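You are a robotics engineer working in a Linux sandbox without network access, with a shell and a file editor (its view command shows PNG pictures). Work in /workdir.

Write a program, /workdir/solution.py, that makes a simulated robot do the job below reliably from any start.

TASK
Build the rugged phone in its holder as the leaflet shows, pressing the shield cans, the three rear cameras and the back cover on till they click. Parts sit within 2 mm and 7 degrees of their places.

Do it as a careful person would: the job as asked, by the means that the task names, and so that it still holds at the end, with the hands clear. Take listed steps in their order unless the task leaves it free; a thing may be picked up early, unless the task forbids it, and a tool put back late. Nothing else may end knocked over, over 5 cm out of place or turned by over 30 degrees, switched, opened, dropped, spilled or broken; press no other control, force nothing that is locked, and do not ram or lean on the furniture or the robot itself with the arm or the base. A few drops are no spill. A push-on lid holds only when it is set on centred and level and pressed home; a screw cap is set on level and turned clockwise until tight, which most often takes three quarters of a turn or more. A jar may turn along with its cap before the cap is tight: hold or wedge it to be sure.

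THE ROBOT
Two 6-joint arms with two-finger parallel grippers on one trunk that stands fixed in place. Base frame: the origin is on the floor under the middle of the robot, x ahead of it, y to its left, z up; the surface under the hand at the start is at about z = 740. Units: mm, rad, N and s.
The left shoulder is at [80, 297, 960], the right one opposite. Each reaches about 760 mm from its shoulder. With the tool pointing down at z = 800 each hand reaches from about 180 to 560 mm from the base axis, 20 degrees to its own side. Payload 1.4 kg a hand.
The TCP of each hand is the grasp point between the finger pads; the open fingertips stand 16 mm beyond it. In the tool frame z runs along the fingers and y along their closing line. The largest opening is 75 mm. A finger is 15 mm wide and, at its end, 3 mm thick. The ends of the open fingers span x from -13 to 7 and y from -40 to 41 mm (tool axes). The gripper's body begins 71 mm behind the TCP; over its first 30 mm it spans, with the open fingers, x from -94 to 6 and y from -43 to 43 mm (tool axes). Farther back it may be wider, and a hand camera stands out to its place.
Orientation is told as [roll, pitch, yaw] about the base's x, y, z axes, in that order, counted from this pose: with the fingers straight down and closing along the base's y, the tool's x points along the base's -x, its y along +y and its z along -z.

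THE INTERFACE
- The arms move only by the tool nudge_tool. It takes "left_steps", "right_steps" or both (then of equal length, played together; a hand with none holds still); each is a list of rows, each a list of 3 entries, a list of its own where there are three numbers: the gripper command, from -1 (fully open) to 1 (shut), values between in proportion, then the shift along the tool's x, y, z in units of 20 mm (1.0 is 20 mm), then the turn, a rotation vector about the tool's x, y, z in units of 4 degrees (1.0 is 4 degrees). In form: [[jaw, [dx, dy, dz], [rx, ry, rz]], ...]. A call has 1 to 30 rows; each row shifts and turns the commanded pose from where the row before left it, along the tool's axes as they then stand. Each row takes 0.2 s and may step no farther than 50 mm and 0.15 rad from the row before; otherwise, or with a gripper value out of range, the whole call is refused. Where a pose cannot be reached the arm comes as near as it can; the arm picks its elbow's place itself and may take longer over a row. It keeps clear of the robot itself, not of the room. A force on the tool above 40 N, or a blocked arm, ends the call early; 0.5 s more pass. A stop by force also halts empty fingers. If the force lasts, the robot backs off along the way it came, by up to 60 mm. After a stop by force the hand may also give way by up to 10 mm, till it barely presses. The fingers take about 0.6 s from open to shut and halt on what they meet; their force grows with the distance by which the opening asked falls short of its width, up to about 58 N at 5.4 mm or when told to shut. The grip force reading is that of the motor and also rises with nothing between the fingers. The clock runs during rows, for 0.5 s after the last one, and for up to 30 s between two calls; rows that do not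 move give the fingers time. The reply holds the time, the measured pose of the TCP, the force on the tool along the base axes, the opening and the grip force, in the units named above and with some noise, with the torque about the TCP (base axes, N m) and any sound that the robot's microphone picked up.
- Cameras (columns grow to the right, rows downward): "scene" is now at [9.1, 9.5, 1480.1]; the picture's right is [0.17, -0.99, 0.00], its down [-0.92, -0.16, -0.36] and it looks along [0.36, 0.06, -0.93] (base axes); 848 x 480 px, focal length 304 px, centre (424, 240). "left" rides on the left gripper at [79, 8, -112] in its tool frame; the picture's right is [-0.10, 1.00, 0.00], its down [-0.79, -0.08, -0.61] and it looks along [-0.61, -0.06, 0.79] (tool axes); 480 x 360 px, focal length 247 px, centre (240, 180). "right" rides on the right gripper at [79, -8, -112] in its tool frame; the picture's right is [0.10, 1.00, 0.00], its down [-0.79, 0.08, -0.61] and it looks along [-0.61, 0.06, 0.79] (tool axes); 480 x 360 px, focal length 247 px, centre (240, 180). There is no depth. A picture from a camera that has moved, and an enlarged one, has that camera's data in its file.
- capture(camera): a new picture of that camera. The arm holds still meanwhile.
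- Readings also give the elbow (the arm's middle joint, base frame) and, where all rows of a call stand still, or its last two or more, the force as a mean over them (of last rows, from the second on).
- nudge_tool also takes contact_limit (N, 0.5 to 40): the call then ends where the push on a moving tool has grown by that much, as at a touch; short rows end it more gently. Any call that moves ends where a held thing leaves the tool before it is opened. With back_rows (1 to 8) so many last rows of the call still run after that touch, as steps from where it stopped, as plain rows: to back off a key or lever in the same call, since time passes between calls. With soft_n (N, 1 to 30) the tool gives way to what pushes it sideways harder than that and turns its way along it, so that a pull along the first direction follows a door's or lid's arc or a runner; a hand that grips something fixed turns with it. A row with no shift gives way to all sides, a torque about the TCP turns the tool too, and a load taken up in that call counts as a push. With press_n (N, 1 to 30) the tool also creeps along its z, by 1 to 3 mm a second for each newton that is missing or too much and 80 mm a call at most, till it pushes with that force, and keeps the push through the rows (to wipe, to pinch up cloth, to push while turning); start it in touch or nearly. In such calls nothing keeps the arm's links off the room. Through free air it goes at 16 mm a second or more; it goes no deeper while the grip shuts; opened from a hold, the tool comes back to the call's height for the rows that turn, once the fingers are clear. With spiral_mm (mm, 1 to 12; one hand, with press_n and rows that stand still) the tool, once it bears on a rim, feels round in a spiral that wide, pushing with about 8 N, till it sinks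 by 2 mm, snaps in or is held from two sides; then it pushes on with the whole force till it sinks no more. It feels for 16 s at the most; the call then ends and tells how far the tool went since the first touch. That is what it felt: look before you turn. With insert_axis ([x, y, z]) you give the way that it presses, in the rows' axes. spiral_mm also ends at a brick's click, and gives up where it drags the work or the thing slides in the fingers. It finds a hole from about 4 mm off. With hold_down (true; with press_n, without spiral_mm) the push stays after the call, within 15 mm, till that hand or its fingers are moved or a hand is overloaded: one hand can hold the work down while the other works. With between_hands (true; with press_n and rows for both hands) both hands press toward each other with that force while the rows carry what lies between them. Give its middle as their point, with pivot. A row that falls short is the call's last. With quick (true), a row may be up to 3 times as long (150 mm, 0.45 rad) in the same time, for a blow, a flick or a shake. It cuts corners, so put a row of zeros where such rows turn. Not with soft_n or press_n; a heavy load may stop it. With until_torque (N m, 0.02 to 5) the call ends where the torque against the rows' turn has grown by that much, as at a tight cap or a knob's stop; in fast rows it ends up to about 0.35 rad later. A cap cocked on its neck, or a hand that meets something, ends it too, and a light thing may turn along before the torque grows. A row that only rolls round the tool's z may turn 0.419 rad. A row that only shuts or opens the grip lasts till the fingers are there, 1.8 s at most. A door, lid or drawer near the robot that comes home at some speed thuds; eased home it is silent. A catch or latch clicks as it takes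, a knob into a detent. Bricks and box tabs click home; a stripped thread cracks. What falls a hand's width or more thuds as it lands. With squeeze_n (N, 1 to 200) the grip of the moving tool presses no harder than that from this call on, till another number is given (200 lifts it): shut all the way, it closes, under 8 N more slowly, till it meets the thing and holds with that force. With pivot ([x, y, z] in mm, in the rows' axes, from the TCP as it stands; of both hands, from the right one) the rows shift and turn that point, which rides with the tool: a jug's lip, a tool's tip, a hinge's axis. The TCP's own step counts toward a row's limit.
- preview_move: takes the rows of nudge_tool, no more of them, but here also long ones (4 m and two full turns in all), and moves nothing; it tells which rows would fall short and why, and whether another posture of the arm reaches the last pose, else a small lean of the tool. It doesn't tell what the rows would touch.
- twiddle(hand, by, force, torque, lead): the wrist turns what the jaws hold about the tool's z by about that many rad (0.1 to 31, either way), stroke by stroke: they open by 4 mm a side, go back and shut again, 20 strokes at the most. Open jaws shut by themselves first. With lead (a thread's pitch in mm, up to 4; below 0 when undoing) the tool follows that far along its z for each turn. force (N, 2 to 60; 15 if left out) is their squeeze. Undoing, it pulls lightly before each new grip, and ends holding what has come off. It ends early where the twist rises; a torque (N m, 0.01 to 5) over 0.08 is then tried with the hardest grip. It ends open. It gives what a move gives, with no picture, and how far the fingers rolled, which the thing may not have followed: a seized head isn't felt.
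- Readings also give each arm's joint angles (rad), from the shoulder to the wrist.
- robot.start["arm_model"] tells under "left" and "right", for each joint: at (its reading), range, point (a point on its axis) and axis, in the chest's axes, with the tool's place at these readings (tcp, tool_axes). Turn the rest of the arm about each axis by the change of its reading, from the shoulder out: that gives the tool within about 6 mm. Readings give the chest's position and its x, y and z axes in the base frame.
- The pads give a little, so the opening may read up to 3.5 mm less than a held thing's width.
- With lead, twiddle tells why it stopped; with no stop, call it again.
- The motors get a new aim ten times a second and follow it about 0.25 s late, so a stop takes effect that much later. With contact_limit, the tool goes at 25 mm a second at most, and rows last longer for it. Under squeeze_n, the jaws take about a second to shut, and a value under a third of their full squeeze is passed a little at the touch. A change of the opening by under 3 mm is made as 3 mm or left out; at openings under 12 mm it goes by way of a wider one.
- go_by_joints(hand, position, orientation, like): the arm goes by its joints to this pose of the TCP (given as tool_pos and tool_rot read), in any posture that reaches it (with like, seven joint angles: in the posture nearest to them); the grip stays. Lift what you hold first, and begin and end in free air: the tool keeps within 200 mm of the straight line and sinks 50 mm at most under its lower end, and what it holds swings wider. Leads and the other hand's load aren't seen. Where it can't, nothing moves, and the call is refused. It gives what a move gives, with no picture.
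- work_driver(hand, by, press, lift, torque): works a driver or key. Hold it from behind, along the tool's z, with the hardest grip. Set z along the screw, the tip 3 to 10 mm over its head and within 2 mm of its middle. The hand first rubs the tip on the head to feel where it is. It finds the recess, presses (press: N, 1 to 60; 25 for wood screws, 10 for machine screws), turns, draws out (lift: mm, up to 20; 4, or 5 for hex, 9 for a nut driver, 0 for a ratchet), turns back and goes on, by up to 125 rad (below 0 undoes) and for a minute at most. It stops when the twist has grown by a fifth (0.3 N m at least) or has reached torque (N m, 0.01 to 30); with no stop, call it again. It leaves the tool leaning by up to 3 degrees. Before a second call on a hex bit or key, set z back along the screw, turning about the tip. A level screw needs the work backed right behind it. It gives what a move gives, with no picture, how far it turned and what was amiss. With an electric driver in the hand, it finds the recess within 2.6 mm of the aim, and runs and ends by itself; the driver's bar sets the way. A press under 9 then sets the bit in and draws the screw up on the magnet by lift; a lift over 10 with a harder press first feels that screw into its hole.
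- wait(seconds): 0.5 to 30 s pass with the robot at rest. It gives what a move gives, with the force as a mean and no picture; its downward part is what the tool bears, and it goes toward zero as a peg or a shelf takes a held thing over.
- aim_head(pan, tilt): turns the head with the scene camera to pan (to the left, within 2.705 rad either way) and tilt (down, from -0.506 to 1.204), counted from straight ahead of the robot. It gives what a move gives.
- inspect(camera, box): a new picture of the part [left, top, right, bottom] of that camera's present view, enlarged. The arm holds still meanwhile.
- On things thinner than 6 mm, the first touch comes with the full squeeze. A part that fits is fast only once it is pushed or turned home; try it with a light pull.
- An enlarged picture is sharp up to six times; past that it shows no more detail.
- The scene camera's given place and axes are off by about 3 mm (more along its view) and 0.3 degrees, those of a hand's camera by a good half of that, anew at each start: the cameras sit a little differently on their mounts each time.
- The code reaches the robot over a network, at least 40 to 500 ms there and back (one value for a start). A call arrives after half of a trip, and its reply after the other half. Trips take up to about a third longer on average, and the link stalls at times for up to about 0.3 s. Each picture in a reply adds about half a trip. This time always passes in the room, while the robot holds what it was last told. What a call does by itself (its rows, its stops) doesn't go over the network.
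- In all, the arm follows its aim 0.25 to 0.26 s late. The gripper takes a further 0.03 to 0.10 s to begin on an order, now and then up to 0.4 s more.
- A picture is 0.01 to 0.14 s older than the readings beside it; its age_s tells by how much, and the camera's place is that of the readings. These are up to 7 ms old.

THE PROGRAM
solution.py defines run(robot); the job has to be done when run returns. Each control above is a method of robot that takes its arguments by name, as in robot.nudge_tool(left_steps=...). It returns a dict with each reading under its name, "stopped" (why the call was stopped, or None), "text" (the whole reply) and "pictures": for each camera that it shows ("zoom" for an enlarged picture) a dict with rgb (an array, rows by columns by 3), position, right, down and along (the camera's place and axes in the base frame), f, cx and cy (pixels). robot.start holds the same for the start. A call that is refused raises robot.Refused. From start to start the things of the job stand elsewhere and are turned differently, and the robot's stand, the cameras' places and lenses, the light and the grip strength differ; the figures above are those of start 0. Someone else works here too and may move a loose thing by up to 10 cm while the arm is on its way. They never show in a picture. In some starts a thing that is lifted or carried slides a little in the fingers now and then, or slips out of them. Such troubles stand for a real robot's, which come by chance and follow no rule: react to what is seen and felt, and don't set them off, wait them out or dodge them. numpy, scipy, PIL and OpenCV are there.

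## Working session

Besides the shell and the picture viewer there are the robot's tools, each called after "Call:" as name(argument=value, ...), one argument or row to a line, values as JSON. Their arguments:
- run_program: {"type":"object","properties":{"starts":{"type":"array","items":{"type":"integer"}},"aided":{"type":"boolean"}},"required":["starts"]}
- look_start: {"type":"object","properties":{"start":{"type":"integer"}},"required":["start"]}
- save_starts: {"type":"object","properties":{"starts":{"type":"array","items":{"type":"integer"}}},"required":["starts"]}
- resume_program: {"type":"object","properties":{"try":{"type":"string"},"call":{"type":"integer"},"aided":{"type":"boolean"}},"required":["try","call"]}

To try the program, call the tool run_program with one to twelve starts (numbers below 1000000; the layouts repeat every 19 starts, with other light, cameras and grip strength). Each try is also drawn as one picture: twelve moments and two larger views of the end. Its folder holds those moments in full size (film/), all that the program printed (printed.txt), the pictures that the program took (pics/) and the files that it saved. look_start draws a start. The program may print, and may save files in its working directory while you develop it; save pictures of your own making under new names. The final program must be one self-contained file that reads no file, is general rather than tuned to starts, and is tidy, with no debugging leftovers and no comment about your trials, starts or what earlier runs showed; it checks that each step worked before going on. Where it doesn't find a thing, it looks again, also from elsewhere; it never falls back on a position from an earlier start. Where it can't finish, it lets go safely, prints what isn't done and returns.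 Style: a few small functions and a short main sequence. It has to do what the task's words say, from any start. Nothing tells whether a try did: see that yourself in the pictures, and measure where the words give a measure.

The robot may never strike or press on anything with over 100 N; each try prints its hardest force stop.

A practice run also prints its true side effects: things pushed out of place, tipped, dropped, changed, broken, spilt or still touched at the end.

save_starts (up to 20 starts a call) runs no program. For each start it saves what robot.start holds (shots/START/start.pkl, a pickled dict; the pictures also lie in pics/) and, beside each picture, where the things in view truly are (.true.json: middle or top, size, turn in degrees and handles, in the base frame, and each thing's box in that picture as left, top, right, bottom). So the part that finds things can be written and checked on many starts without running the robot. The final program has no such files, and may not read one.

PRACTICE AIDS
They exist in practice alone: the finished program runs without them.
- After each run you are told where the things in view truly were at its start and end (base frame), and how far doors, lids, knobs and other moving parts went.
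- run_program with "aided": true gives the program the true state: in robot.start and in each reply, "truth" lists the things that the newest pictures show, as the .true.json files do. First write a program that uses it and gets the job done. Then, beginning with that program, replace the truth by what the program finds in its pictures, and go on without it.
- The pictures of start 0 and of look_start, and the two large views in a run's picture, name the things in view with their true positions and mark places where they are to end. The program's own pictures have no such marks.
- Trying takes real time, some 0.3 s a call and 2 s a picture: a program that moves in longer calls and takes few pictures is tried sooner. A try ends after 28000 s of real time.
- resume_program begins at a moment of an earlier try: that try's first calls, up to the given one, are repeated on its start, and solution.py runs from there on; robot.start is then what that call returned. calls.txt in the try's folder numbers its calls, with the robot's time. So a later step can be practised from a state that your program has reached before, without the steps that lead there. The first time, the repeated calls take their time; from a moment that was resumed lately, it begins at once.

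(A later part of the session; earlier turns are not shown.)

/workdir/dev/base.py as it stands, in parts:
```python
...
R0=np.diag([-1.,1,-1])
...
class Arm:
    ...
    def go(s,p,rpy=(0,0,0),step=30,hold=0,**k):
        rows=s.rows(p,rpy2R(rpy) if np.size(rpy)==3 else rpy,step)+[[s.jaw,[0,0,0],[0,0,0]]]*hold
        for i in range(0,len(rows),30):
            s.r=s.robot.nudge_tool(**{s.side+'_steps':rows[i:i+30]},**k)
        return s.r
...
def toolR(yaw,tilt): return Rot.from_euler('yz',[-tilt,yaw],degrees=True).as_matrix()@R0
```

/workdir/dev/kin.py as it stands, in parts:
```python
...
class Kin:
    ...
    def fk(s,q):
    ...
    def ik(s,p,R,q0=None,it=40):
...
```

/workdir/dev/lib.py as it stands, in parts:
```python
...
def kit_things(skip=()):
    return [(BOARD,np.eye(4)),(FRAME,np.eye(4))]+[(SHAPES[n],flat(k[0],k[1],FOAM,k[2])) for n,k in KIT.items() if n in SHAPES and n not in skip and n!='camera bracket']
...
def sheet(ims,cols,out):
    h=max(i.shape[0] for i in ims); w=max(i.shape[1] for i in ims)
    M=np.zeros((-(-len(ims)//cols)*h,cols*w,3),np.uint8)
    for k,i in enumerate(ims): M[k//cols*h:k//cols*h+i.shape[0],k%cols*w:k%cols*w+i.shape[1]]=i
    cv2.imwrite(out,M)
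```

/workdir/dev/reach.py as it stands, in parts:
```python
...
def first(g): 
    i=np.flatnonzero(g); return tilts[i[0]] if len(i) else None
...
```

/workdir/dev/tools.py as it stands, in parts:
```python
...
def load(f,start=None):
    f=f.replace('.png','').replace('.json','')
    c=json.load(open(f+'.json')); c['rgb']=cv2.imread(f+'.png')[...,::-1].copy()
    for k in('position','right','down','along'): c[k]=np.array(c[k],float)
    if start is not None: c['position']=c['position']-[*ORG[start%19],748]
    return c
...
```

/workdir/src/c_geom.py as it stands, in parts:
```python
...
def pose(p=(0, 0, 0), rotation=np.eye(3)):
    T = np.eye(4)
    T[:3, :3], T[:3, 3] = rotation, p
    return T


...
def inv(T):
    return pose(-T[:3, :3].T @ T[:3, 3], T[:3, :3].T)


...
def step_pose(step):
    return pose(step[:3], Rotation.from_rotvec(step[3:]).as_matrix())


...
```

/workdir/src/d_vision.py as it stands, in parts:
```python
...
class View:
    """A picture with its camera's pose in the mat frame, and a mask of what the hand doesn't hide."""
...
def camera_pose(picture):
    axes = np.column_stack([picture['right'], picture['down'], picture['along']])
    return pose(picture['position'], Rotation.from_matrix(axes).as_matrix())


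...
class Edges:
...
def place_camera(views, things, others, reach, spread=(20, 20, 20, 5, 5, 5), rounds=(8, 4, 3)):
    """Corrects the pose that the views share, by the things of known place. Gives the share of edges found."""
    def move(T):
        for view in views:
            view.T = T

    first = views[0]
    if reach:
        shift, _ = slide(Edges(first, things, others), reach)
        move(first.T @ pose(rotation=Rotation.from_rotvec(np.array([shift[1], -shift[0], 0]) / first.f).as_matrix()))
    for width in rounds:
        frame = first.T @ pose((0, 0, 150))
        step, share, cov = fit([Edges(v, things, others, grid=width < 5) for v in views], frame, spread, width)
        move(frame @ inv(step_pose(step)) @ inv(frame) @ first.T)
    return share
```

```bash
cd /workdir; python3 -c "import matplotlib; print(matplotlib.__version__)"; cat > dev/t4.py <<'E'
exec(open('/workdir/dev/lib.py').read())
sys.path.insert(0,'dev'); from kin import Kin,R0
th=kit_things()
for s in (10,3):
    log=pickle.load(open(f'runs/011_start{s}/log.pkl','rb'))
    side=log[0]['side']; W=pose(-log[0]['O']); C=None
    for l in log:
        Tc=W@camera_pose(l['c'])
        v=View(l['c'],Tc if C is None else Tc@C); v.free[170:]=0
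        l['sh']=place_camera([v],th,[],45 if C is None or l['n']!='fr' else 0,rounds=(8,4,3,3)); l['T']=v.T; C=inv(Tc)@v.T
    pickle.dump(log,open(f'dev/fr{s}.pkl','wb'))
    print([round(l['sh'],2) for l in log[::4]])
E
python3 dev/t4.py
```

```text
Traceback (most recent call last):
  File "<string>", line 1, in <module>
    import matplotlib; print(matplotlib.__version__)
    ^^^^^^^^^^^^^^^^^
ModuleNotFoundError: No module named 'matplotlib'
numpy/linalg/_linalg.py:2792: RuntimeWarning: overflow encountered in dot
  sqnorm = x.dot(x)
numpy/linalg/_linalg.py:2828: RuntimeWarning: overflow encountered in multiply
  s = (x.conj() * x).real
/workdir/src/c_geom.py:18: RuntimeWarning: overflow encountered in matmul
  return pose(-T[:3, :3].T @ T[:3, 3], T[:3, :3].T)
/workdir/src/d_vision.py:13: RuntimeWarning: invalid value encountered in divide
  return self.centre + self.f * p[..., :2] / np.maximum(p[..., 2:], 1)
/workdir/src/d_vision.py:20: RuntimeWarning: invalid value encountered in cast
  at = np.clip(uv, 0, size - 1).astype(int)
Traceback (most recent call last):
  File "/workdir/dev/t4.py", line 10, in <module>
    l['sh']=place_camera([v],th,[],45 if C is None or l['n']!='fr' else 0,rounds=(8,4,3,3)); l['T']=v.T; C=inv(Tc)@v.T
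            ~~~~~~~~~~~~^^^^^^^^^^^^^^^^^^^^^^^^^^^^^^^^^^^^^^^^^^^^^^^^^^^^^^^^^^^^^^^^^^^
  File "/workdir/src/d_vision.py", line 197, in place_camera
    step, share, cov = fit([Edges(v, things, others, grid=width < 5) for v in views], frame, spread, width)
                            ~~~~~^^^^^^^^^^^^^^^^^^^^^^^^^^^^^^^^^^^
  File "/workdir/src/d_vision.py", line 94, in __init__
    rows = rows[view.shows(view.pixels(rows[:, :3]))]
                ~~~~~~~~~~^^^^^^^^^^^^^^^^^^^^^^^^^^
  File "/workdir/src/d_vision.py", line 21, in shows
    return ((uv > 3) & (uv < size - 4)).all(1) & (self.free[at[:, 1], at[:, 0]] > 0)
                                                  ~~~~~~~~~^^^^^^^^^^^^^^^^^^^^
IndexError: index -9223372036854775808 is out of bounds for axis 0 with size 360
```

```bash
cd /workdir; python3 - <<'E'
s=open('src/d_vision.py').read()
s=s.replace("move(frame @ inv(step_pose(step)) @ inv(frame) @ first.T)","move(frame @ inv(step_pose(step)) @ pose((0, 0, -150)))")
open('src/d_vision.py','w').write(s)
E
python3 dev/t4.py; cat > dev/t5.py <<'E'
exec(open('/workdir/dev/lib.py').read())
sys.path.insert(0,'dev'); from kin import Kin,R0
def plot(im,x,y,col,xr,yr):
    h,w=im.shape[:2]; p=np.c_[(x-xr[0])/(xr[1]-xr[0])*w,h-(y-yr[0])/(yr[1]-yr[0])*h].astype(np.int32)
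    cv2.polylines(im,[p],False,col,1,cv2.LINE_AA)
    for a in p: cv2.circle(im,tuple(a),2,col,-1)
ims=[]
for s in (10,3):
    log=[l for l in pickle.load(open(f'dev/fr{s}.pkl','rb')) if l['n']=='fr']
    st=pickle.load(open(f'shots/{s}/start.pkl','rb')); side=log[0]['side']; K=Kin(st,side)
    qc=np.array([l['q'] for l in log]); qr=np.array([l['r'][side+'_joint angles'] for l in log])[:,[0,1,3,4,5,6]]
    qp=[];qt=[]
    for l,q in zip(log,qr):
        Tr=pose(l['r'][side+'_tool_pos'],Rotation.from_euler('xyz',l['r'][side+'_tool_rot']).as_matrix()@R0)
        qp.append(K.ik(Tr[:3,3],Tr[:3,:3],q)[0][0])
        Tt=pose(l['O'])@l['T']@inv(inv(Tr)@camera_pose(l['c']))
        qt.append(K.ik(Tt[:3,3],Tt[:3,:3],q)[0][0])
    qp=np.array(qp); qt=np.array(qt)
    for j in range(6):
        im=np.full((320,320,3),255,np.uint8); m=qc[:,j].mean()
        for g in np.arange(-.03,.031,.01):
            plot(im,np.array([-1,1.]),np.array([g,g]),(220,220,220),(-.03,.03),(-.03,.03)); plot(im,np.array([g,g]),np.array([-1,1.]),(220,220,220),(-.03,.03),(-.03,.03))
        plot(im,qc[:,j]-m,qr[:,j]-m,(255,0,0),(-.03,.03),(-.03,.03))
        plot(im,qc[:,j]-m,qt[:,j]-qt[:,j].mean()+qr[:,j].mean()-m,(0,0,255),(-.03,.03),(-.03,.03))
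        ims.append(im)
    print(np.c_[qc[:30,1],qr[:30,1],qp[:30,1],qt[:30,1]].T*1000)
sheet(ims,6,'v/a.png')
E
python3 dev/t5.py
```

```text
[np.float64(0.75), np.float64(0.74), np.float64(0.75), np.float64(0.73), np.float64(0.72), np.float64(0.73), np.float64(0.73), np.float64(0.74), np.float64(0.74), np.float64(0.74), np.float64(0.74), np.float64(0.74), np.float64(0.73), np.float64(0.73), np.float64(0.73), np.float64(0.73), np.float64(0.73), np.float64(0.73), np.float64(0.73), np.float64(0.73), np.float64(0.74), np.float64(0.73), np.float64(0.73), np.float64(0.65), np.float64(0.67), np.float64(0.68), np.float64(0.65), np.float64(0.62), np.float64(0.62), np.float64(0.59), np.float64(0.66), np.float64(0.66), np.float64(0.65)]
[np.float64(0.75), np.float64(0.75), np.float64(0.75), np.float64(0.74), np.float64(0.73), np.float64(0.75), np.float64(0.76), np.float64(0.75), np.float64(0.76), np.float64(0.76), np.float64(0.77), np.float64(0.75), np.float64(0.76), np.float64(0.76), np.float64(0.74), np.float64(0.75), np.float64(0.75), np.float64(0.75), np.float64(0.74), np.float64(0.74), np.float64(0.75), np.float64(0.74), np.float64(0.76), np.float64(0.69), np.float64(0.67), np.float64(0.73), np.float64(0.69), np.float64(0.62), np.float64(0.64), np.float64(0.57), np.float64(0.71), np.float64(0.7), np.float64(0.68)]Traceback (most recent call last):
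  File "/workdir/dev/t5.py", line 11, in <module>
    qc=np.array([l['q'] for l in log]); qr=np.array([l['r'][side+'_joint angles'] for l in log])[:,[0,1,3,4,5,6]]
                                                     ~~~~~~^^^^^^^^^^^^^^^^^^^^^^
KeyError: 'left_joint angles'
```

View /workdir/v/a.png

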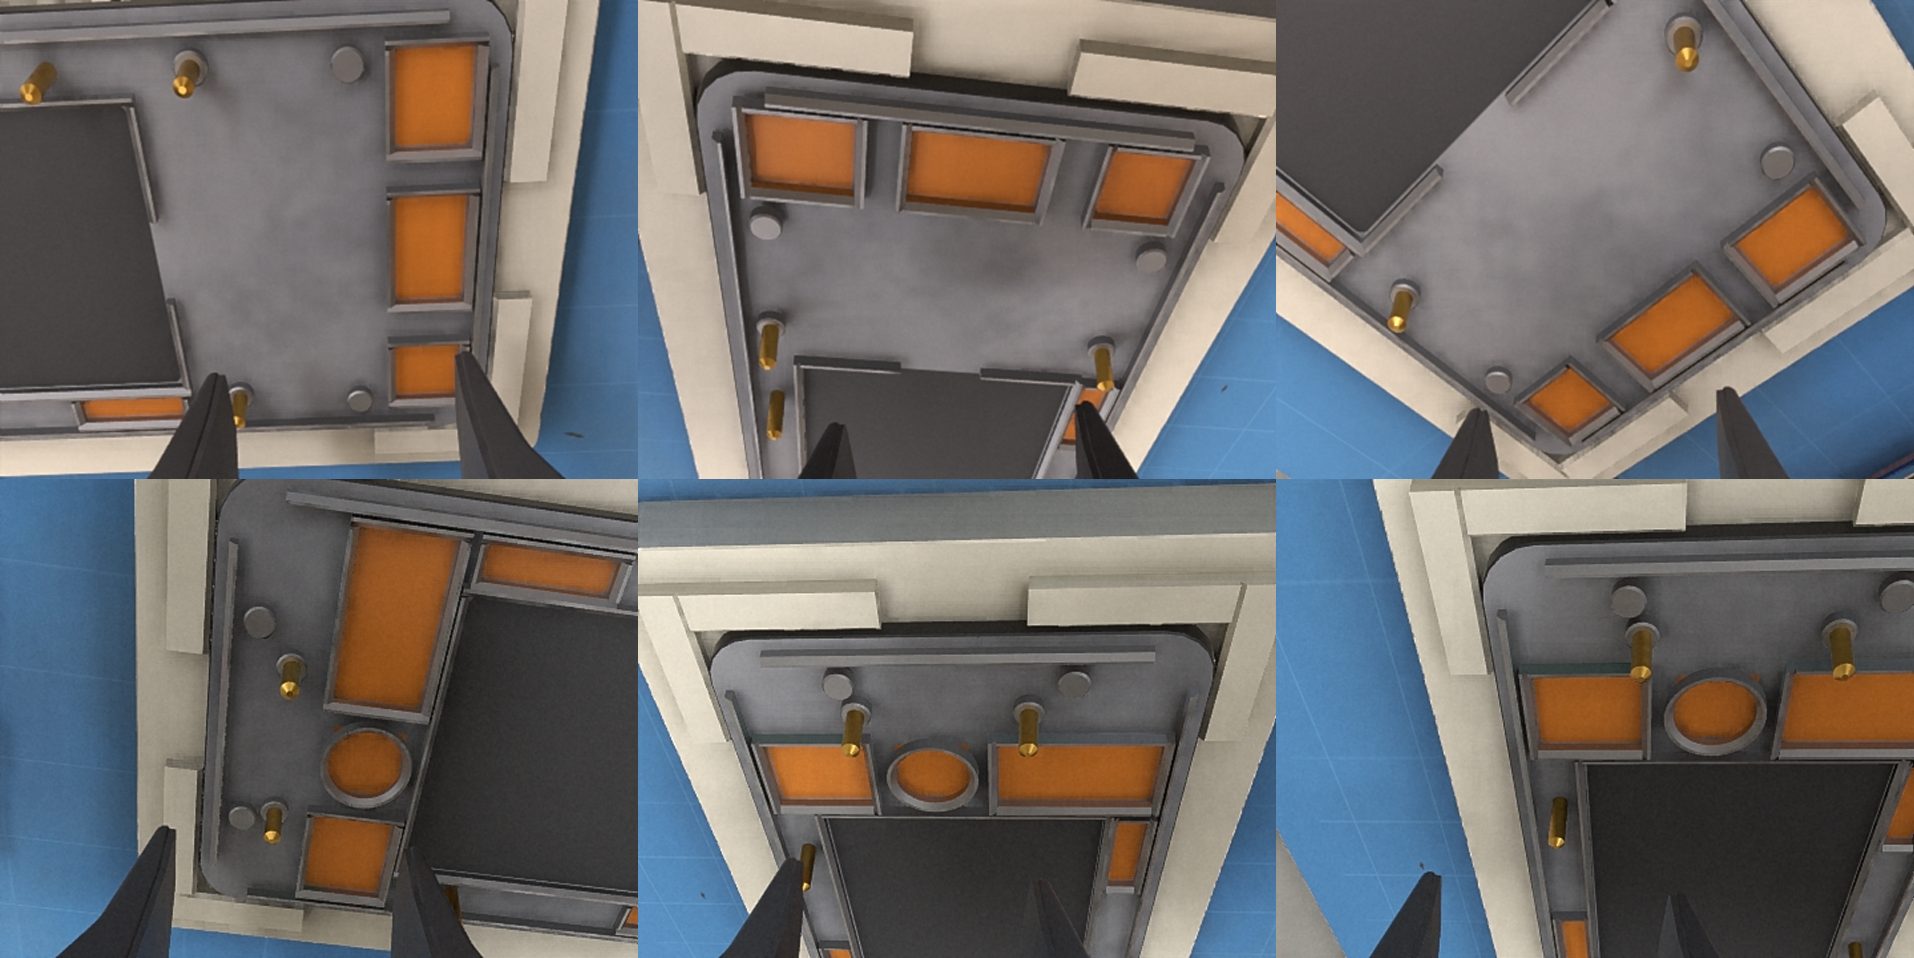

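```bash
cd /workdir; python3 - <<'E'
import pickle
l=pickle.load(open('dev/fr10.pkl','rb'))[5]
print(l['r']); print(l['r0']['text']); print({k:v for k,v in l['c'].items() if k!='rgb'})
E
sed -i "s/l\['r'\]/l['r0']/g; s/inv(inv(Tr)@camera_pose(l\['c'\]))/inv(TC)/; s/    qp=\[\];qt=\[\]/    qp=[];qt=[]; TC=inv(pose(st[side+'_tool_pos'],Rotation.from_euler('xyz',st[side+'_tool_rot']).as_matrix()@R0))@camera_pose(st['pictures'][side])/; s/^    print(np.c_/    np.set_printoptions(precision=1); print(np.c_/" dev/t5.py; python3 dev/t5.py
```

```text
{'stopped': None, 'text': 'taken', 'taken': ''}
clock: 15.2
left_tool_pos: [432.6, 77.4, 825.5]
left_tool_rot: [-0.017, -0.14, -0.007]
left_force: [-3.2, 0.5, -0.4]
left_wrist_torque: [-0.03, -0.01, 0.0]
left_width: 18.8
left_gripper_force: 0.1
left_joint angles: [0.51, 0.761, 0.0, 1.381, 0.869, 1.623, 0.499]
left_elbow: [236.0, 201.0, 1151.0]
right_tool_pos: [197.9, -450.4, 1000.2]
right_tool_rot: [-0.008, 0.004, -0.002]
right_force: [-0.7, 1.7, -1.4]
right_wrist_torque: [-0.03, 0.01, -0.05]
right_width: 75.0
right_gripper_force: 0.1
right_joint angles: [-0.684, -0.138, 0.0, 1.874, 1.401, 1.58, -0.682]
right_elbow: [47.0, -289.9, 1220.8]
left joints allow a turn about the tool's z of: [2.618, -1.571]
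chest position: [0.1, -0.0, 959.9]
chest axes: [[1.0, 0.0, 0.0], [0.0, 1.0, 0.0], [0.0, 0.0, 1.0]]
head pan, tilt: [0.342, 1.147]
{'position': array([339.3,  89.8, 925.2]), 'right': array([ 0.1052,  0.9945, -0.0042]), 'down': array([ 0.6928, -0.0702,  0.7177]), 'along': array([ 0.7134, -0.0784, -0.6963]), 'f': 246.6, 'cx': 240.0, 'cy': 180.0, 'age_s': 0.038}
[[771.7 770.  768.3 766.7 765.  763.3 761.7 760.  758.3 756.7 755.  753.3 751.7 750.  748.3 746.7 745.  743.3 741.7 740.  738.3 740.  741.7 743.3 745.  746.7
  748.3 750.  751.7 753.3]
 [756.  757.  757.  757.  757.  761.  759.  759.  759.  759.  759.  759.  759.  759.  759.  757.  756.  756.  754.  754.  754.  754.  754.  754.  754.  754.
  754.  754.  754.  754. ]
 [756.2 756.6 757.  757.1 756.9 760.5 758.  758.  761.7 758.5 759.8 758.  758.5 757.4 757.9 758.  754.8 754.9 754.4 753.5 752.5 752.7 752.7 752.3 754.  753.7
  753.7 752.3 752.3 754.5]
 [758.7 757.9 757.9 757.6 758.3 762.1 763.8 764.  763.7 762.4 763.4 763.  762.1 761.7 762.2 762.3 758.6 758.7 755.7 755.  755.5 755.  754.4 755.2 753.6 754.
  754.  755.  754.  752.3]]
[[943.  941.3 939.6 938.  936.3 934.6 933.  931.3 929.6 928.  926.3 924.6 923.  921.3 919.6 918.  916.3 914.6 913.  911.3 909.6 911.3 913.  914.6 916.3 918.
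  919.6 921.3 923.  924.6]
 [927.  929.  930.  930.  930.  930.  930.  930.  930.  930.  930.  930.  929.  929.  929.  929.  927.  927.  925.  925.  925.  922.  923.  922.  922.  922.
  922.  922.  922.  922. ]
 [926.3 929.6 929.3 930.6 930.8 930.5 930.9 929.3 929.3 929.4 930.4 930.  930.5 930.8 928.1 927.1 928.3 927.6 924.8 924.9 925.  923.5 923.9 922.5 923.  924.
  924.3 923.  922.5 923.1]
 [948.5 950.8 951.3 951.9 952.6 952.5 951.7 952.3 952.2 952.6 951.6 951.7 951.4 951.8 952.3 950.5 950.3 949.1 947.7 946.6 946.2 944.1 942.8 943.6 941.7 942.2
  942.1 941.5 941.7 939.8]]
```

View /workdir/v/a.png

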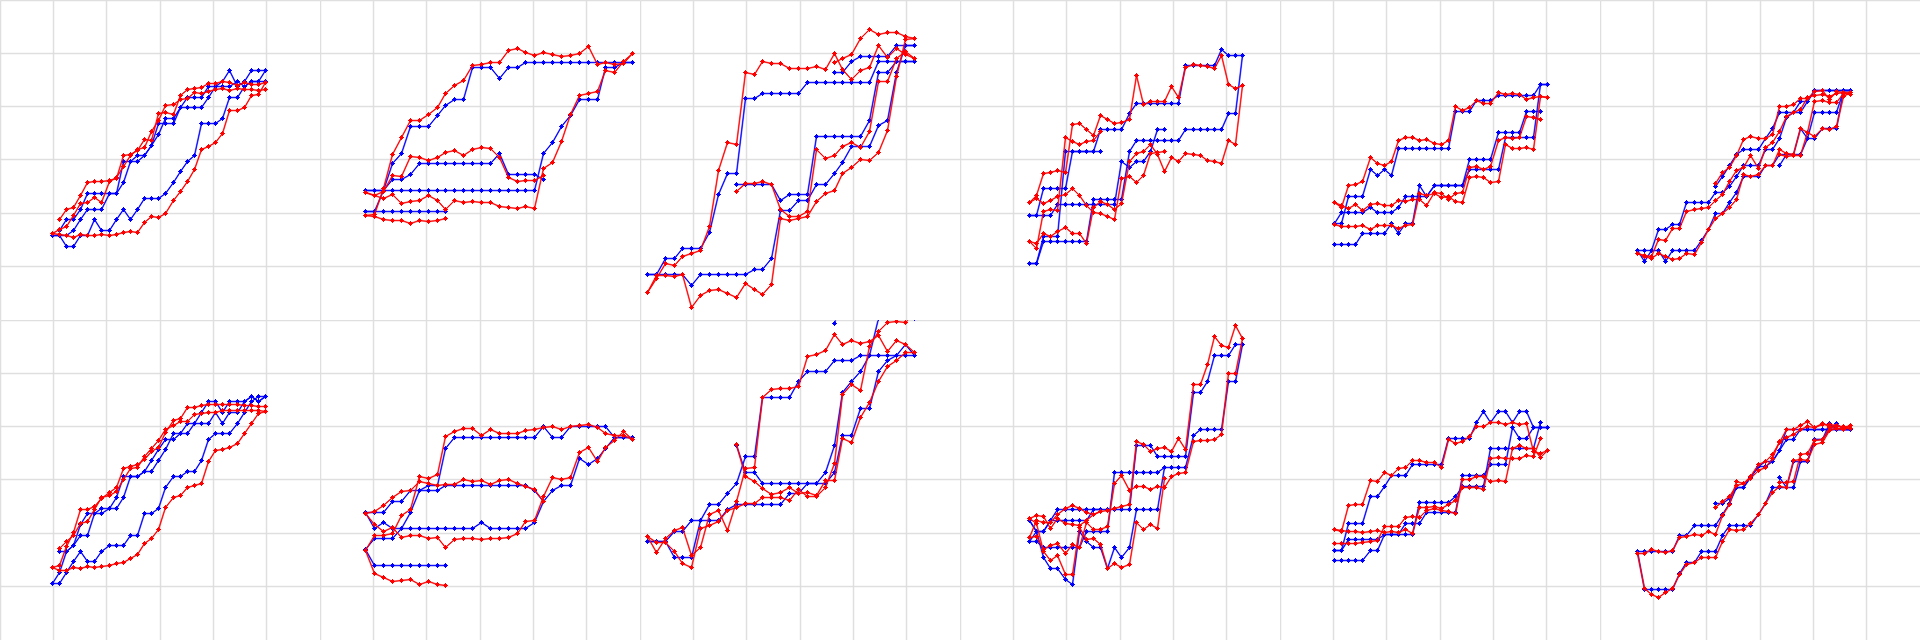

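```bash
cd /workdir; cat >> dev/t5.py <<'E'
    im=np.full((900,960,3),255,np.uint8); k=np.arange(len(qc))*1.
    for j in range(6):
        m=qc[:,j].mean()-(2.5-j)*.05
        for y,c in ((qc,(0,0,0)),(qr,(255,0,0)),(qt-qt.mean(0)+qr.mean(0),(0,0,255))): plot(im,k,y[:,j]-m,c,(0,90),(-.16,.16))
    cv2.imwrite(f'v/l{s}.png',im)
sheet([cv2.imread(f'v/l{s}.png') for s in (10,3)],2,'v/a.png')
E
python3 dev/t5.py >/dev/null
```

```text
  File "/workdir/dev/t5.py", line 28
    im=np.full((900,960,3),255,np.uint8); k=np.arange(len(qc))*1.
IndentationError: unexpected indent
```

View /workdir/v/a.png

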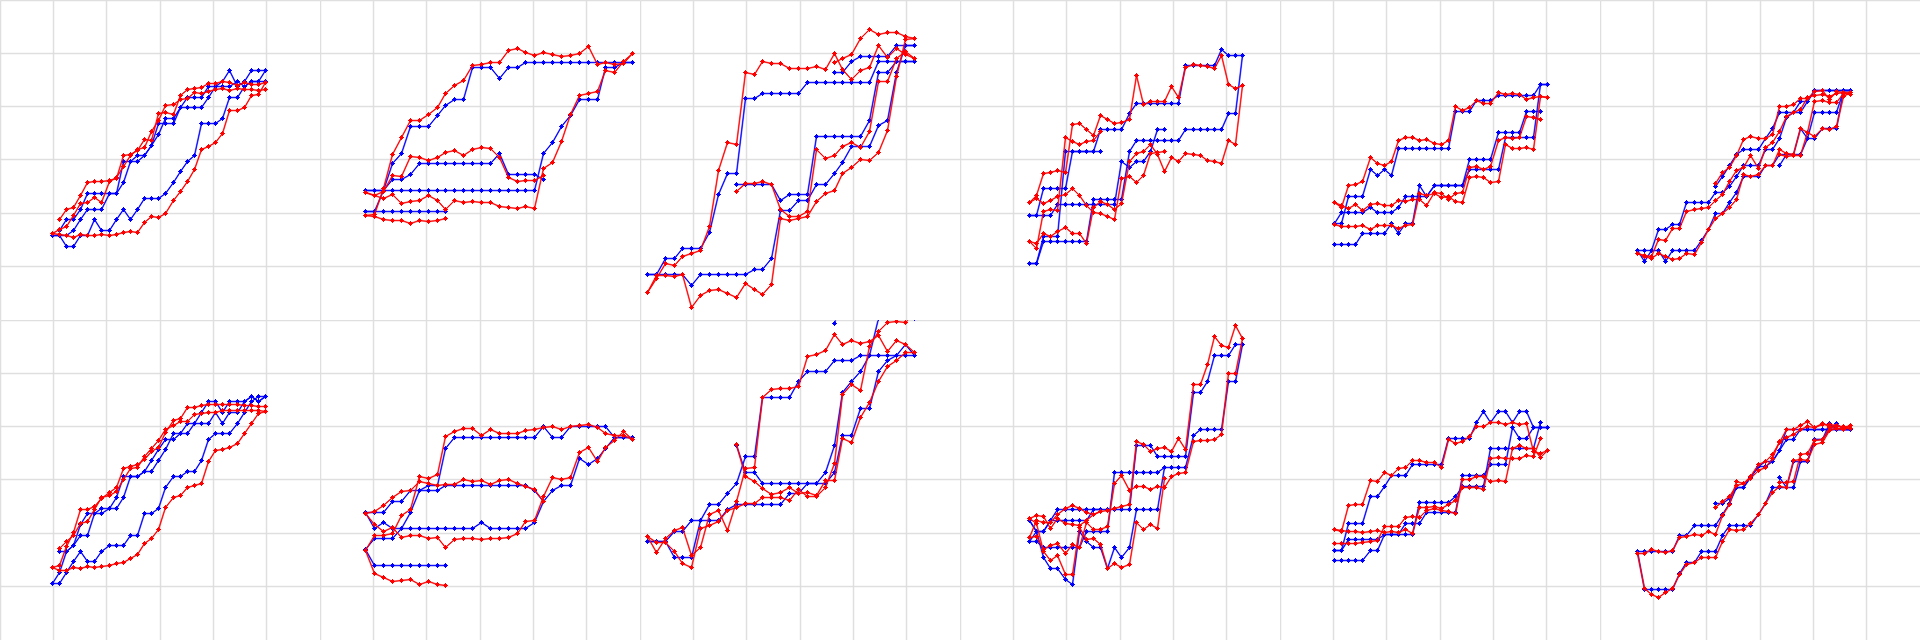

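```bash
cd /workdir; sed -i "/^sheet(ims,6/d" dev/t5.py; python3 dev/t5.py >/dev/null && python3 - <<'E'
import pickle,numpy as np
np.set_printoptions(precision=1,suppress=True,linewidth=160)
log=pickle.load(open('dev/fr10.pkl','rb'))
for l in log[22:62]:
    r=l['r0']; print(np.array(r['left_tool_pos'])-l['cmd'][:3,3],np.array(r['left_force']),(np.array(r['left_joint angles'])[[0,1,3,4,5,6]]-l['q'])*1000,r['clock'])
E
```

```text
[-1.8 -3.1 -4.8] [ 0.6 -1.2 -1.1] [  3.3  12.3   0.4  -6.4 -11.4   1. ] 40.5
[-1.5 -2.  -4.4] [ 0.3 -0.3 -0.9] [  1.6  10.7   2.1  -7.7 -12.7  -0.7] 42.0
[-3.4 -1.1 -4.3] [-2.6 -0.4 -0.5] [ 3.   9.   3.7 -0.1 -8.1  0.7] 43.6
[-3.  -2.3 -3.1] [-2.   0.4 -0.4] [ 4.3  7.3  1.4  0.6 -9.4  2. ] 45.1
[-3.3 -2.9 -2.7] [-0.8  0.2  0.4] [  3.6   5.7   3.1  -0.7 -10.7   1.3] 46.6
[-3.2 -2.6 -2.2] [ 0.6  0.  -0.1] [  3.    4.    4.7  -2.1 -12.1   0.7] 48.1
[-3.1 -2.5 -2.1] [ 0.4 -0.7  0.5] [  3.3   2.3   6.4  -3.4 -13.4   1. ] 49.6
[-2.6 -2.  -1.7] [ 0.  -0.3 -0.8] [ 4.6  0.7  8.1 -4.7 -4.7  2.3] 51.1
[-2.6 -2.  -1.5] [-0.6 -0.6  0.1] [ 6.  -1.   9.7 -6.1 -6.1  1.7] 52.6
[-2.2 -1.4 -1.2] [ 0.7 -1.1  0.4] [ 4.6 -2.7 11.4 -7.4 -4.7  3. ] 54.1
[-2.1 -0.7 -1. ] [-0.7  0.3 -1. ] [ 1.3 -4.3 13.1 -6.7 -5.4  4.3] 55.6
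[-1.6 -0.2 -0.7] [-2.1  1.  -0.5] [-0.  -6.  12.7 -8.1 -4.1  5.7] 57.1
[-1.4  0.5 -0.3] [-2.1 -0.3  0.3] [ 0.6 -7.7 14.4 -9.4 -2.7  3. ] 58.6
[-1.1  0.7 -0. ] [-1.8  0.4 -0.9] [ -0.7  -9.3  16.1 -10.7  -1.4   4.3] 60.1
[-1.4  0.4  0.4] [ 1.7 -0.8 -0.3] [  1.  -11.   17.7 -12.1  -0.1   4.7] 61.6
[-0.9  1.3  0.5] [-1.4  0.2 -0.3] [ -2.4 -12.7  19.4 -13.4   1.3   6. ] 63.1
[-0.8  2.   1.2] [-3.   1.5 -0.2] [ -3.7 -14.3  20.1 -11.7   1.6   3.3] 64.6
[-0.7  2.   1.5] [-1.6  0.7  0.1] [ -3.  -16.   21.7 -13.1   2.9   4.7] 66.0
[-0.   2.2  1.9] [-2.7  2.1  0.3] [ -2.4 -10.7   9.4  -3.4   4.3   6. ] 67.5
[-0.   2.6  1.7] [-2.9  2.   0.8] [ -5.7 -10.3  11.1  -2.1   3.6   2.7] 68.9
[0.3 3.3 1.5] [-2.8  2.   0.1] [-5.  -9.   8.7 -0.7  4.9  3.3] 70.4
[0.7 2.9 2.4] [-1.6  1.3  0.4] [-4.4 -8.7  3.4  1.6  6.3  2. ] 71.9
[1.8 2.2 2.5] [ 1.3 -1.1  0. ] [-5.7 -7.3  2.1 -0.1  0.6 -1.3] 73.4
[1.5 3.  2.6] [-2.4  1.   1. ] [-7.  -9.   3.7  1.3  1.9 -0.7] 74.9
[0.8 3.8 2.6] [-2.   1.7 -0.2] [ -7.4 -10.7   5.4   2.6   3.3  -2. ] 76.4
[0.8 4.  2. ] [-2.8  1.2  0.1] [-6.7 -6.3  5.1  3.9  4.6 -3.3] 77.8
[-0.1  4.5  2.1] [-2.9  1.6  0.6] [-6.  -8.   6.7  5.3  5.9 -4.7] 79.3
[1.4 3.7 2.3] [-1.2  1.6  0.3] [-5.4 -8.7  5.4 -0.4  7.3 -4. ] 80.8
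[0.7 3.9 2.6] [-2.1  1.5  0.5] [ -5.7 -10.3   7.1   0.9   8.6  -3.3] 82.3
[0.4 2.9 2.3] [-1.2  1.1  0.5] [-1.  -8.7  5.4  2.3  9.9 -1.7] 83.8
[0.3 3.  2. ] [-1.2  1.9  0.2] [-2.4 -7.   3.7  3.6  6.3 -3. ] 85.3
[0.5 2.9 1.6] [-2.9  2.4  0. ] [-3.7 -5.3  2.1  4.9  8.6 -2.3] 86.8
[0.6 3.2 1.6] [ 1.3 -0.4  0.4] [-4.  -3.7  0.4  6.3  8.9 -1.7] 88.2
[0.4 2.4 1.2] [-2.1  2.1 -1.8] [-1.4 -2.  -3.3  7.6 11.3  0. ] 89.7
[0.7 2.2 1.1] [ 2.8 -0.4 -0.9] [-2.7 -0.3 -2.9  6.9  7.6 -1.3] 91.1
[1.8 2.2 0.5] [0.9 0.1 0. ] [-2.   1.3 -4.6  5.3  8.9 -2.7] 92.6
[1.5 2.  0.1] [ 0.3  0.  -1. ] [-2.4  3.  -6.3  6.6 10.3 -2. ] 94.1
[ 1.9  2.2 -0.1] [ 0.5  0.2 -0.7] [-3.7  4.7 -7.9  7.9  6.6 -3.3] 95.6
[ 1.7  2.1 -0.3] [-0.8  0.7 -0.5] [-3.   6.3 -9.6  9.3  7.9 -2.7] 97.1
[ 1.8  1.2 -0.5] [ 2.2 -0.7  0.1] [ -1.7   8.  -11.3   6.6   8.6  -4. ] 98.7
```

View /workdir/v/a.png

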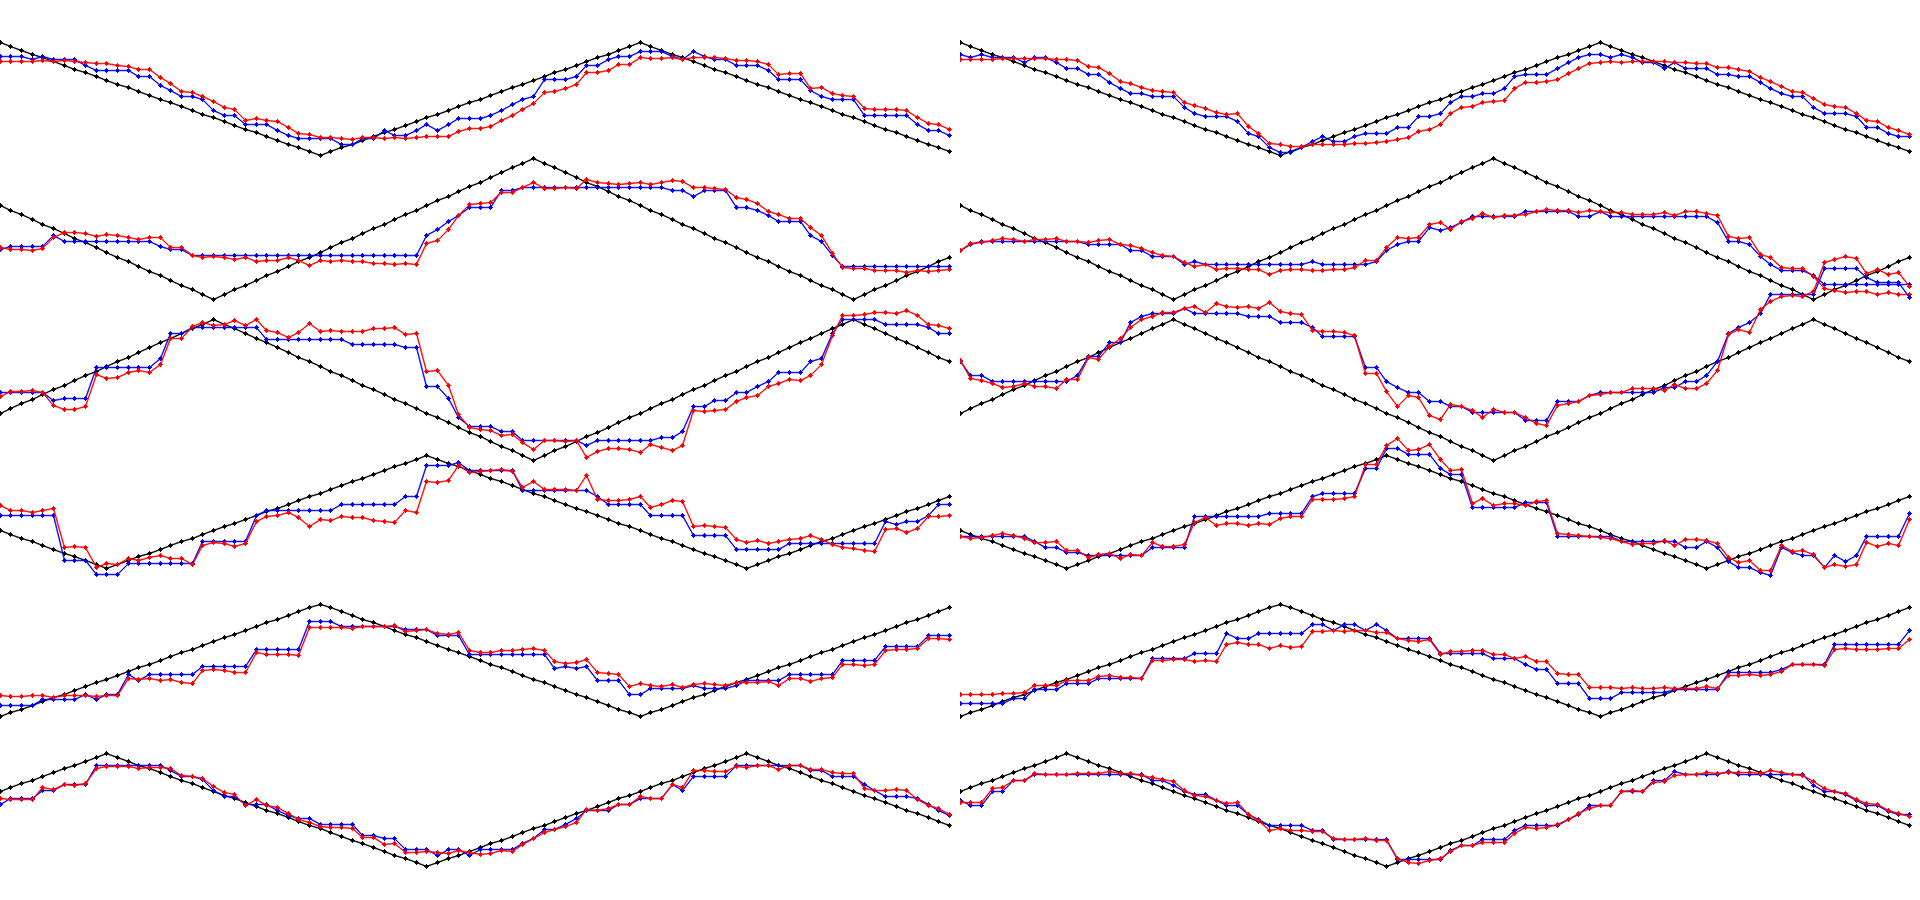

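```bash
cd /workdir; cat > dev/e6.py <<'E'
def run(robot):
    t={x['name']:x for x in robot.start['truth']}
    O=np.array(t['earpiece']['centre'])-[43,225,0]; O[2]=748
    L=Arm(robot,'left'); R=Arm(robot,'right')
    log=[]
    left=O[1]>50
    A,B=(L,R) if left else (R,L)
    K=Kin(robot.start,A.side)
    B.go([200,-450 if left else 450,1000])
    A.jaw=0.5
    def shot(tag,**k):
        r=robot.capture(camera=A.side); c=r['pictures'][A.side]
        log.append(dict(n=tag,side=A.side,r0={k:x for k,x in A.r.items() if k not in('pictures','truth')},c=c,cmd=pose(A.p,A.R),O=O,**k))
    def path(qs):
        rows=[]
        for q in qs:
            pp,RR,_=K.fk(q); rows+=A.rows(pp[0],RR[0],45,.14)
        A.r=robot.nudge_tool(**{A.side+'_steps':rows})
    Rt=toolR(0,8); p=O+[15,0,50]
    A.go(p,Rt,hold=2)
    rng=np.random.default_rng(0)
    for v in ('vert','pat1','pat3','pat8','ease','dither'):
        for k in range(14):
            d=rng.uniform(-1.5,1.5,3)*(k>3)
            q=K.ik(p+d,Rt)[0][0]; qu=K.ik(p+d+[0,0,16],Rt)[0][0]
            b=np.array([.02,-.05,-.045,.05,.03,.02])*[1,1,1,1,-1,1]
            b[2]=.045; b[1]=-.06; b[3]=.03*np.sign((qu-q)[3]); 
            if k==0: print(v,qu-q,K.fk(q+b)[0][0]-p)
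            if v=='vert': path([qu,qu]+[q+(qu-q)*s for s in (.66,.33,0,0)])
            elif v=='dither': path([q+np.array([.02,.03,.03,.025,.025,.015])*s*[1,1,-1,1,1,1] for a in np.linspace(1,.15,12) for s in [a*(-1)**int(round((1-a)/.85*11))]*2]+[q,q])
            elif v=='ease': path([q+b,q+b]+[q+b*s for s in (.6,.3,.15,.07,.03,0,0)])
            else:
                n=int(v[3:]); path([q+b,q+b]+[q+b*s for s in np.linspace(1,0,n+1)[1:]]+[q])
            shot(v,q=q,d=d)
    pickle.dump(log,open('log.pkl','wb'))
E
cat src/[a-d]_*.py dev/base.py dev/kin.py dev/e6.py > solution.py
```

```text
(no output)
```

Call:
run_program(
  starts=[10,3],
  aided=true,
)

```text
start 10: the program ran to its end; ended at 291 s after 170 calls; force stops 0; side effects: none; picture: runs/012_start10/film.png
truly, at the start (base frame, mm): earpiece middle [453.0, 311.0, 759.0], turned 0.0 degrees; selfie camera middle [453.0, 361.0, 759.0], turned -90.0 degrees; headphone socket middle [453.0, 408.0, 759.0], turned -90.0 degrees; vibration motor middle [453.0, -229.0, 759.0], turned -90.0 degrees; sim reader middle [388.0, -169.0, 759.0], turned 0.0 degrees; antenna strip middle [398.0, -229.0, 759.0], turned -90.0 degrees; antenna strip middle [353.0, -229.0, 759.0], turned -90.0 degrees; main board middle [413.0, 246.0, 758.0], turned -90.0 degrees; camera bracket middle [209.0, 226.0, 751.0], turned -126.0 degrees; charge port board middle [283.0, -169.0, 758.0], turned -90.0 degrees; port guard middle [283.0, -229.0, 759.0], turned -90.0 degrees; flat battery middle [423.0, -82.0, 760.0], turned -90.0 degrees; charging coil middle [288.0, -84.0, 758.0], turned -90.0 degrees; long shield can middle [383.0, 311.0, 758.0], turned -90.0 degrees; short shield can middle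 [383.0, 361.0, 758.0], turned 0.0 degrees; large camera middle [313.0, 311.0, 760.0], turned -90.0 degrees
truly, at the end (base frame, mm): loudspeaker middle [453.0, -169.0, 759.0], turned -90.0 degrees; sim reader middle [388.0, -169.0, 759.0], turned 0.0 degrees; antenna strip middle [398.0, -229.0, 759.0], turned -90.0 degrees; antenna strip middle [353.0, -229.0, 759.0], turned -90.0 degrees; main board middle [413.0, 246.0, 758.0], turned -90.0 degrees; camera bracket middle [209.0, 226.0, 751.0], turned -126.0 degrees; charge port board middle [283.0, -169.0, 758.0], turned -90.0 degrees; port guard middle [283.0, -229.0, 759.0], turned -90.0 degrees; flat battery middle [423.0, -82.0, 760.0], turned -90.0 degrees; charging coil middle [288.0, -84.0, 758.0], turned -90.0 degrees; long shield can middle [383.0, 311.0, 758.0], turned -90.0 degrees; large camera middle [313.0, 311.0, 760.0], turned -90.0 degrees; rugged back cover middle [268.0, 86.0, 760.0], turned -90.0 degrees; rugged phone frame middle [410.0, 86.0, 767.0], turned -90.0 degrees; phone job board middle [348.0, 86.0, 752.0], turned -90.0 degrees; rugged phone leaflet middle [646.0, 152.0, 873.0], turned -88.0 degrees
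vert [-3.33066907e-16 -2.59499338e-02 -2.30212218e-02  4.89711555e-02
  0.00000000e+00 -2.22044605e-16] [-18.83468129  -5.52478213  14.6527309 ]
pat1 [-3.33066907e-16 -2.59499338e-02 -2.30212218e-02  4.89711555e-02
  0.00000000e+00 -2.22044605e-16] [-18.83468129  -5.52478213  14.6527309 ]
pat3 [-3.33066907e-16 -2.59499338e-02 -2.30212218e-02  4.89711555e-02
  0.00000000e+00 -2.22044605e-16] [-18.83468129  -5.52478213  14.6527309 ]
pat8 [-3.33066907e-16 -2.59499338e-02 -2.30212218e-02  4.89711555e-02
  0.00000000e+00 -2.22044605e-16] [-18.83468129  -5.52478213  14.6527309 ]
ease [-3.33066907e-16 -2.59499338e-02 -2.30212218e-02  4.89711555e-02
  0.00000000e+00 -2.22044605e-16] [-18.83468129  -5.52478213  14.6527309 ]
dither [-3.33066907e-16 -2.59499338e-02 -2.30212218e-02  4.89711555e-02
  0.00000000e+00 -2.22044605e-16] [-18.83468129  -5.52478213  14.6527309 ]

start 3: the program ran to its end; ended at 321 s after 170 calls; force stops 0; side effects: none; picture: runs/012_start3/film.png
truly, at the start (base frame, mm): earpiece middle [453.0, 211.0, 759.0], turned 0.0 degrees; selfie camera middle [453.0, 261.0, 759.0], turned -90.0 degrees; headphone socket middle [453.0, 308.0, 759.0], turned -90.0 degrees; loudspeaker middle [453.0, -269.0, 759.0], turned -90.0 degrees; vibration motor middle [453.0, -329.0, 759.0], turned -90.0 degrees; sim reader middle [388.0, -269.0, 759.0], turned 0.0 degrees; antenna strip middle [398.0, -329.0, 759.0], turned -90.0 degrees; antenna strip middle [353.0, -329.0, 759.0], turned -90.0 degrees; main board middle [413.0, 146.0, 758.0], turned -90.0 degrees; camera bracket middle [239.0, 233.0, 751.0], turned 78.0 degrees; charge port board middle [283.0, -269.0, 758.0], turned -90.0 degrees; port guard middle [283.0, -329.0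, 759.0], turned -90.0 degrees; flat battery middle [423.0, -182.0, 760.0], turned -90.0 degrees; charging coil middle [288.0, -184.0, 758.0], turned -90.0 degrees; long shield can middle [383.0, 211.0, 758.0], turned -90.0 degrees; short shield can middle [383.0, 261.0, 758.0], turned 0.0 degrees
truly, at the end (base frame, mm): earpiece middle [453.0, 211.0, 759.0], turned 0.0 degrees; selfie camera middle [453.0, 261.0, 759.0], turned -90.0 degrees; headphone socket middle [453.0, 308.0, 759.0], turned -90.0 degrees; loudspeaker middle [453.0, -269.0, 759.0], turned -90.0 degrees; vibration motor middle [453.0, -329.0, 759.0], turned -90.0 degrees; sim reader middle [388.0, -269.0, 759.0], turned 0.0 degrees; antenna strip middle [398.0, -329.0, 759.0], turned -90.0 degrees; antenna strip middle [353.0, -329.0, 759.0], turned -90.0 degrees; main board middle [413.0, 146.0, 758.0], turned -90.0 degrees; camera bracket middle [239.0, 233.0, 751.0], turned 78.0 degrees; charge port board middle [283.0, -269.0, 758.0], turned -90.0 degrees; port guard middle [283.0, -329.0, 759.0], turned -90.0 degrees; flat battery middle [423.0, -182.0, 760.0], turned -90.0 degrees; charging coil middle [288.0, -184.0, 758.0], turned -90.0 degrees; long shield can middle [383.0, 211.0, 758.0], turned -90.0 degrees; short shield can middle [383.0, 261.0, 758.0], turned 0.0 degrees
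vert [ 1.11022302e-16 -2.09725427e-02 -2.69353240e-02  4.79078667e-02
  0.00000000e+00  0.00000000e+00] [-18.74669068   4.47297541  16.59735632]
pat1 [ 1.11022302e-16 -2.09725427e-02 -2.69353240e-02  4.79078667e-02
  0.00000000e+00  0.00000000e+00] [-18.74669068   4.47297541  16.59735632]
pat3 [ 1.11022302e-16 -2.09725427e-02 -2.69353240e-02  4.79078667e-02
  0.00000000e+00  0.00000000e+00] [-18.74669068   4.47297541  16.59735632]
pat8 [ 1.11022302e-16 -2.09725427e-02 -2.69353240e-02  4.79078667e-02
  0.00000000e+00  0.00000000e+00] [-18.74669068   4.47297541  16.59735632]
ease [ 1.11022302e-16 -2.09725427e-02 -2.69353240e-02  4.79078667e-02
  0.00000000e+00  0.00000000e+00] [-18.74669068   4.47297541  16.59735632]
dither [ 1.11022302e-16 -2.09725427e-02 -2.69353240e-02  4.79078667e-02
  0.00000000e+00  0.00000000e+00] [-18.74669068   4.47297541  16.59735632]
```

```bash
cd /workdir; cat > dev/t6.py <<'E'
exec(open('/workdir/dev/lib.py').read())
sys.path.insert(0,'dev'); from kin import Kin,R0
th=kit_things()
run=sys.argv[1]
for s in map(int,sys.argv[2:]):
    log=pickle.load(open(f'runs/{run}_start{s}/log.pkl','rb'))
    st=pickle.load(open(f'shots/{s}/start.pkl','rb'))
    side=log[0]['side']; W=pose(-log[0]['O']); C=None
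    TC=inv(pose(st[side+'_tool_pos'],Rotation.from_euler('xyz',st[side+'_tool_rot']).as_matrix()@R0))@camera_pose(st['pictures'][side])
    for l in log:
        Tc=W@camera_pose(l['c'])
        v=View(l['c'],Tc if C is None else Tc@C); v.free[170:]=0
        l['sh']=place_camera([v],th,[],45 if C is None else 0,rounds=(6,3,3)); l['T']=v.T; C=inv(Tc)@v.T
        tip=v.T@inv(TC)@pose((0,0,14)); cmd=W@l['cmd']@pose((0,0,14))
        l['e']=np.r_[tip[:3,3]-cmd[:3,3],np.degrees(Rotation.from_matrix(tip[:3,:3]@cmd[:3,:3].T).as_rotvec())]
    for n in dict.fromkeys(l['n'] for l in log):
        e=np.array([l['e'] for l in log if l['n']==n])
        print(s,n.ljust(7),'mean',e[1:].mean(0),'same',e[1:4].std(0)[:3],'varied',e[4:].std(0))
E
python3 dev/t6.py 012 10 3
```

```text
10 vert    mean [ 2.91 -1.77  5.1  -0.36 -0.49  3.35] same [0.49 0.25 0.05] varied [1.06 0.69 1.57 0.14 0.23 0.01]
10 pat1    mean [-3.07 -4.41  4.22 -0.23 -0.16  3.  ] same [1.18 0.46 0.4 ] varied [0.81 0.99 0.69 0.12 0.13 0.13]
10 pat3    mean [-3.73 -3.92  2.35 -0.22  0.14  3.03] same [0.59 0.09 0.24] varied [0.63 0.65 0.62 0.11 0.12 0.15]
10 pat8    mean [-3.1  -4.64  1.78 -0.22  0.14  2.91] same [0.62 0.31 0.72] varied [0.75 0.66 0.42 0.09 0.18 0.15]
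10 ease    mean [-1.64 -5.39  1.83 -0.17  0.01  2.77] same [1.03 0.91 0.61] varied [0.64 0.62 0.31 0.16 0.17 0.1 ]
10 dither  mean [ 2.96 -2.49 -2.25  0.28 -0.34  2.67] same [0.68 0.72 0.62] varied [0.79 0.66 0.98 0.13 0.14 0.13]
3 vert    mean [ 3.99 -0.07  4.79 -1.59 -1.11  1.04] same [0.4  0.39 0.19] varied [0.39 1.01 1.14 0.1  0.18 0.03]
3 pat1    mean [-2.85  2.91  3.76 -1.9  -0.55  1.31] same [0.39 1.24 1.6 ] varied [0.88 0.77 1.29 0.12 0.12 0.09]
3 pat3    mean [-3.31  0.83  2.76 -1.99 -0.25  1.23] same [0.8  0.53 0.85] varied [1.02 0.63 0.77 0.14 0.13 0.09]
3 pat8    mean [-4.01  0.8   2.12 -1.93 -0.17  1.02] same [0.42 0.57 0.59] varied [0.66 0.72 0.48 0.12 0.21 0.11]
3 ease    mean [-3.7   1.42  2.21 -1.76 -0.34  0.86] same [0.29 0.24 0.2 ] varied [0.59 0.52 0.5  0.12 0.18 0.1 ]
3 dither  mean [ 0.54 -2.1  -2.83 -2.2  -0.74  0.8 ] same [0.52 0.24 1.3 ] varied [0.63 0.47 0.87 0.11 0.14 0.13]
```

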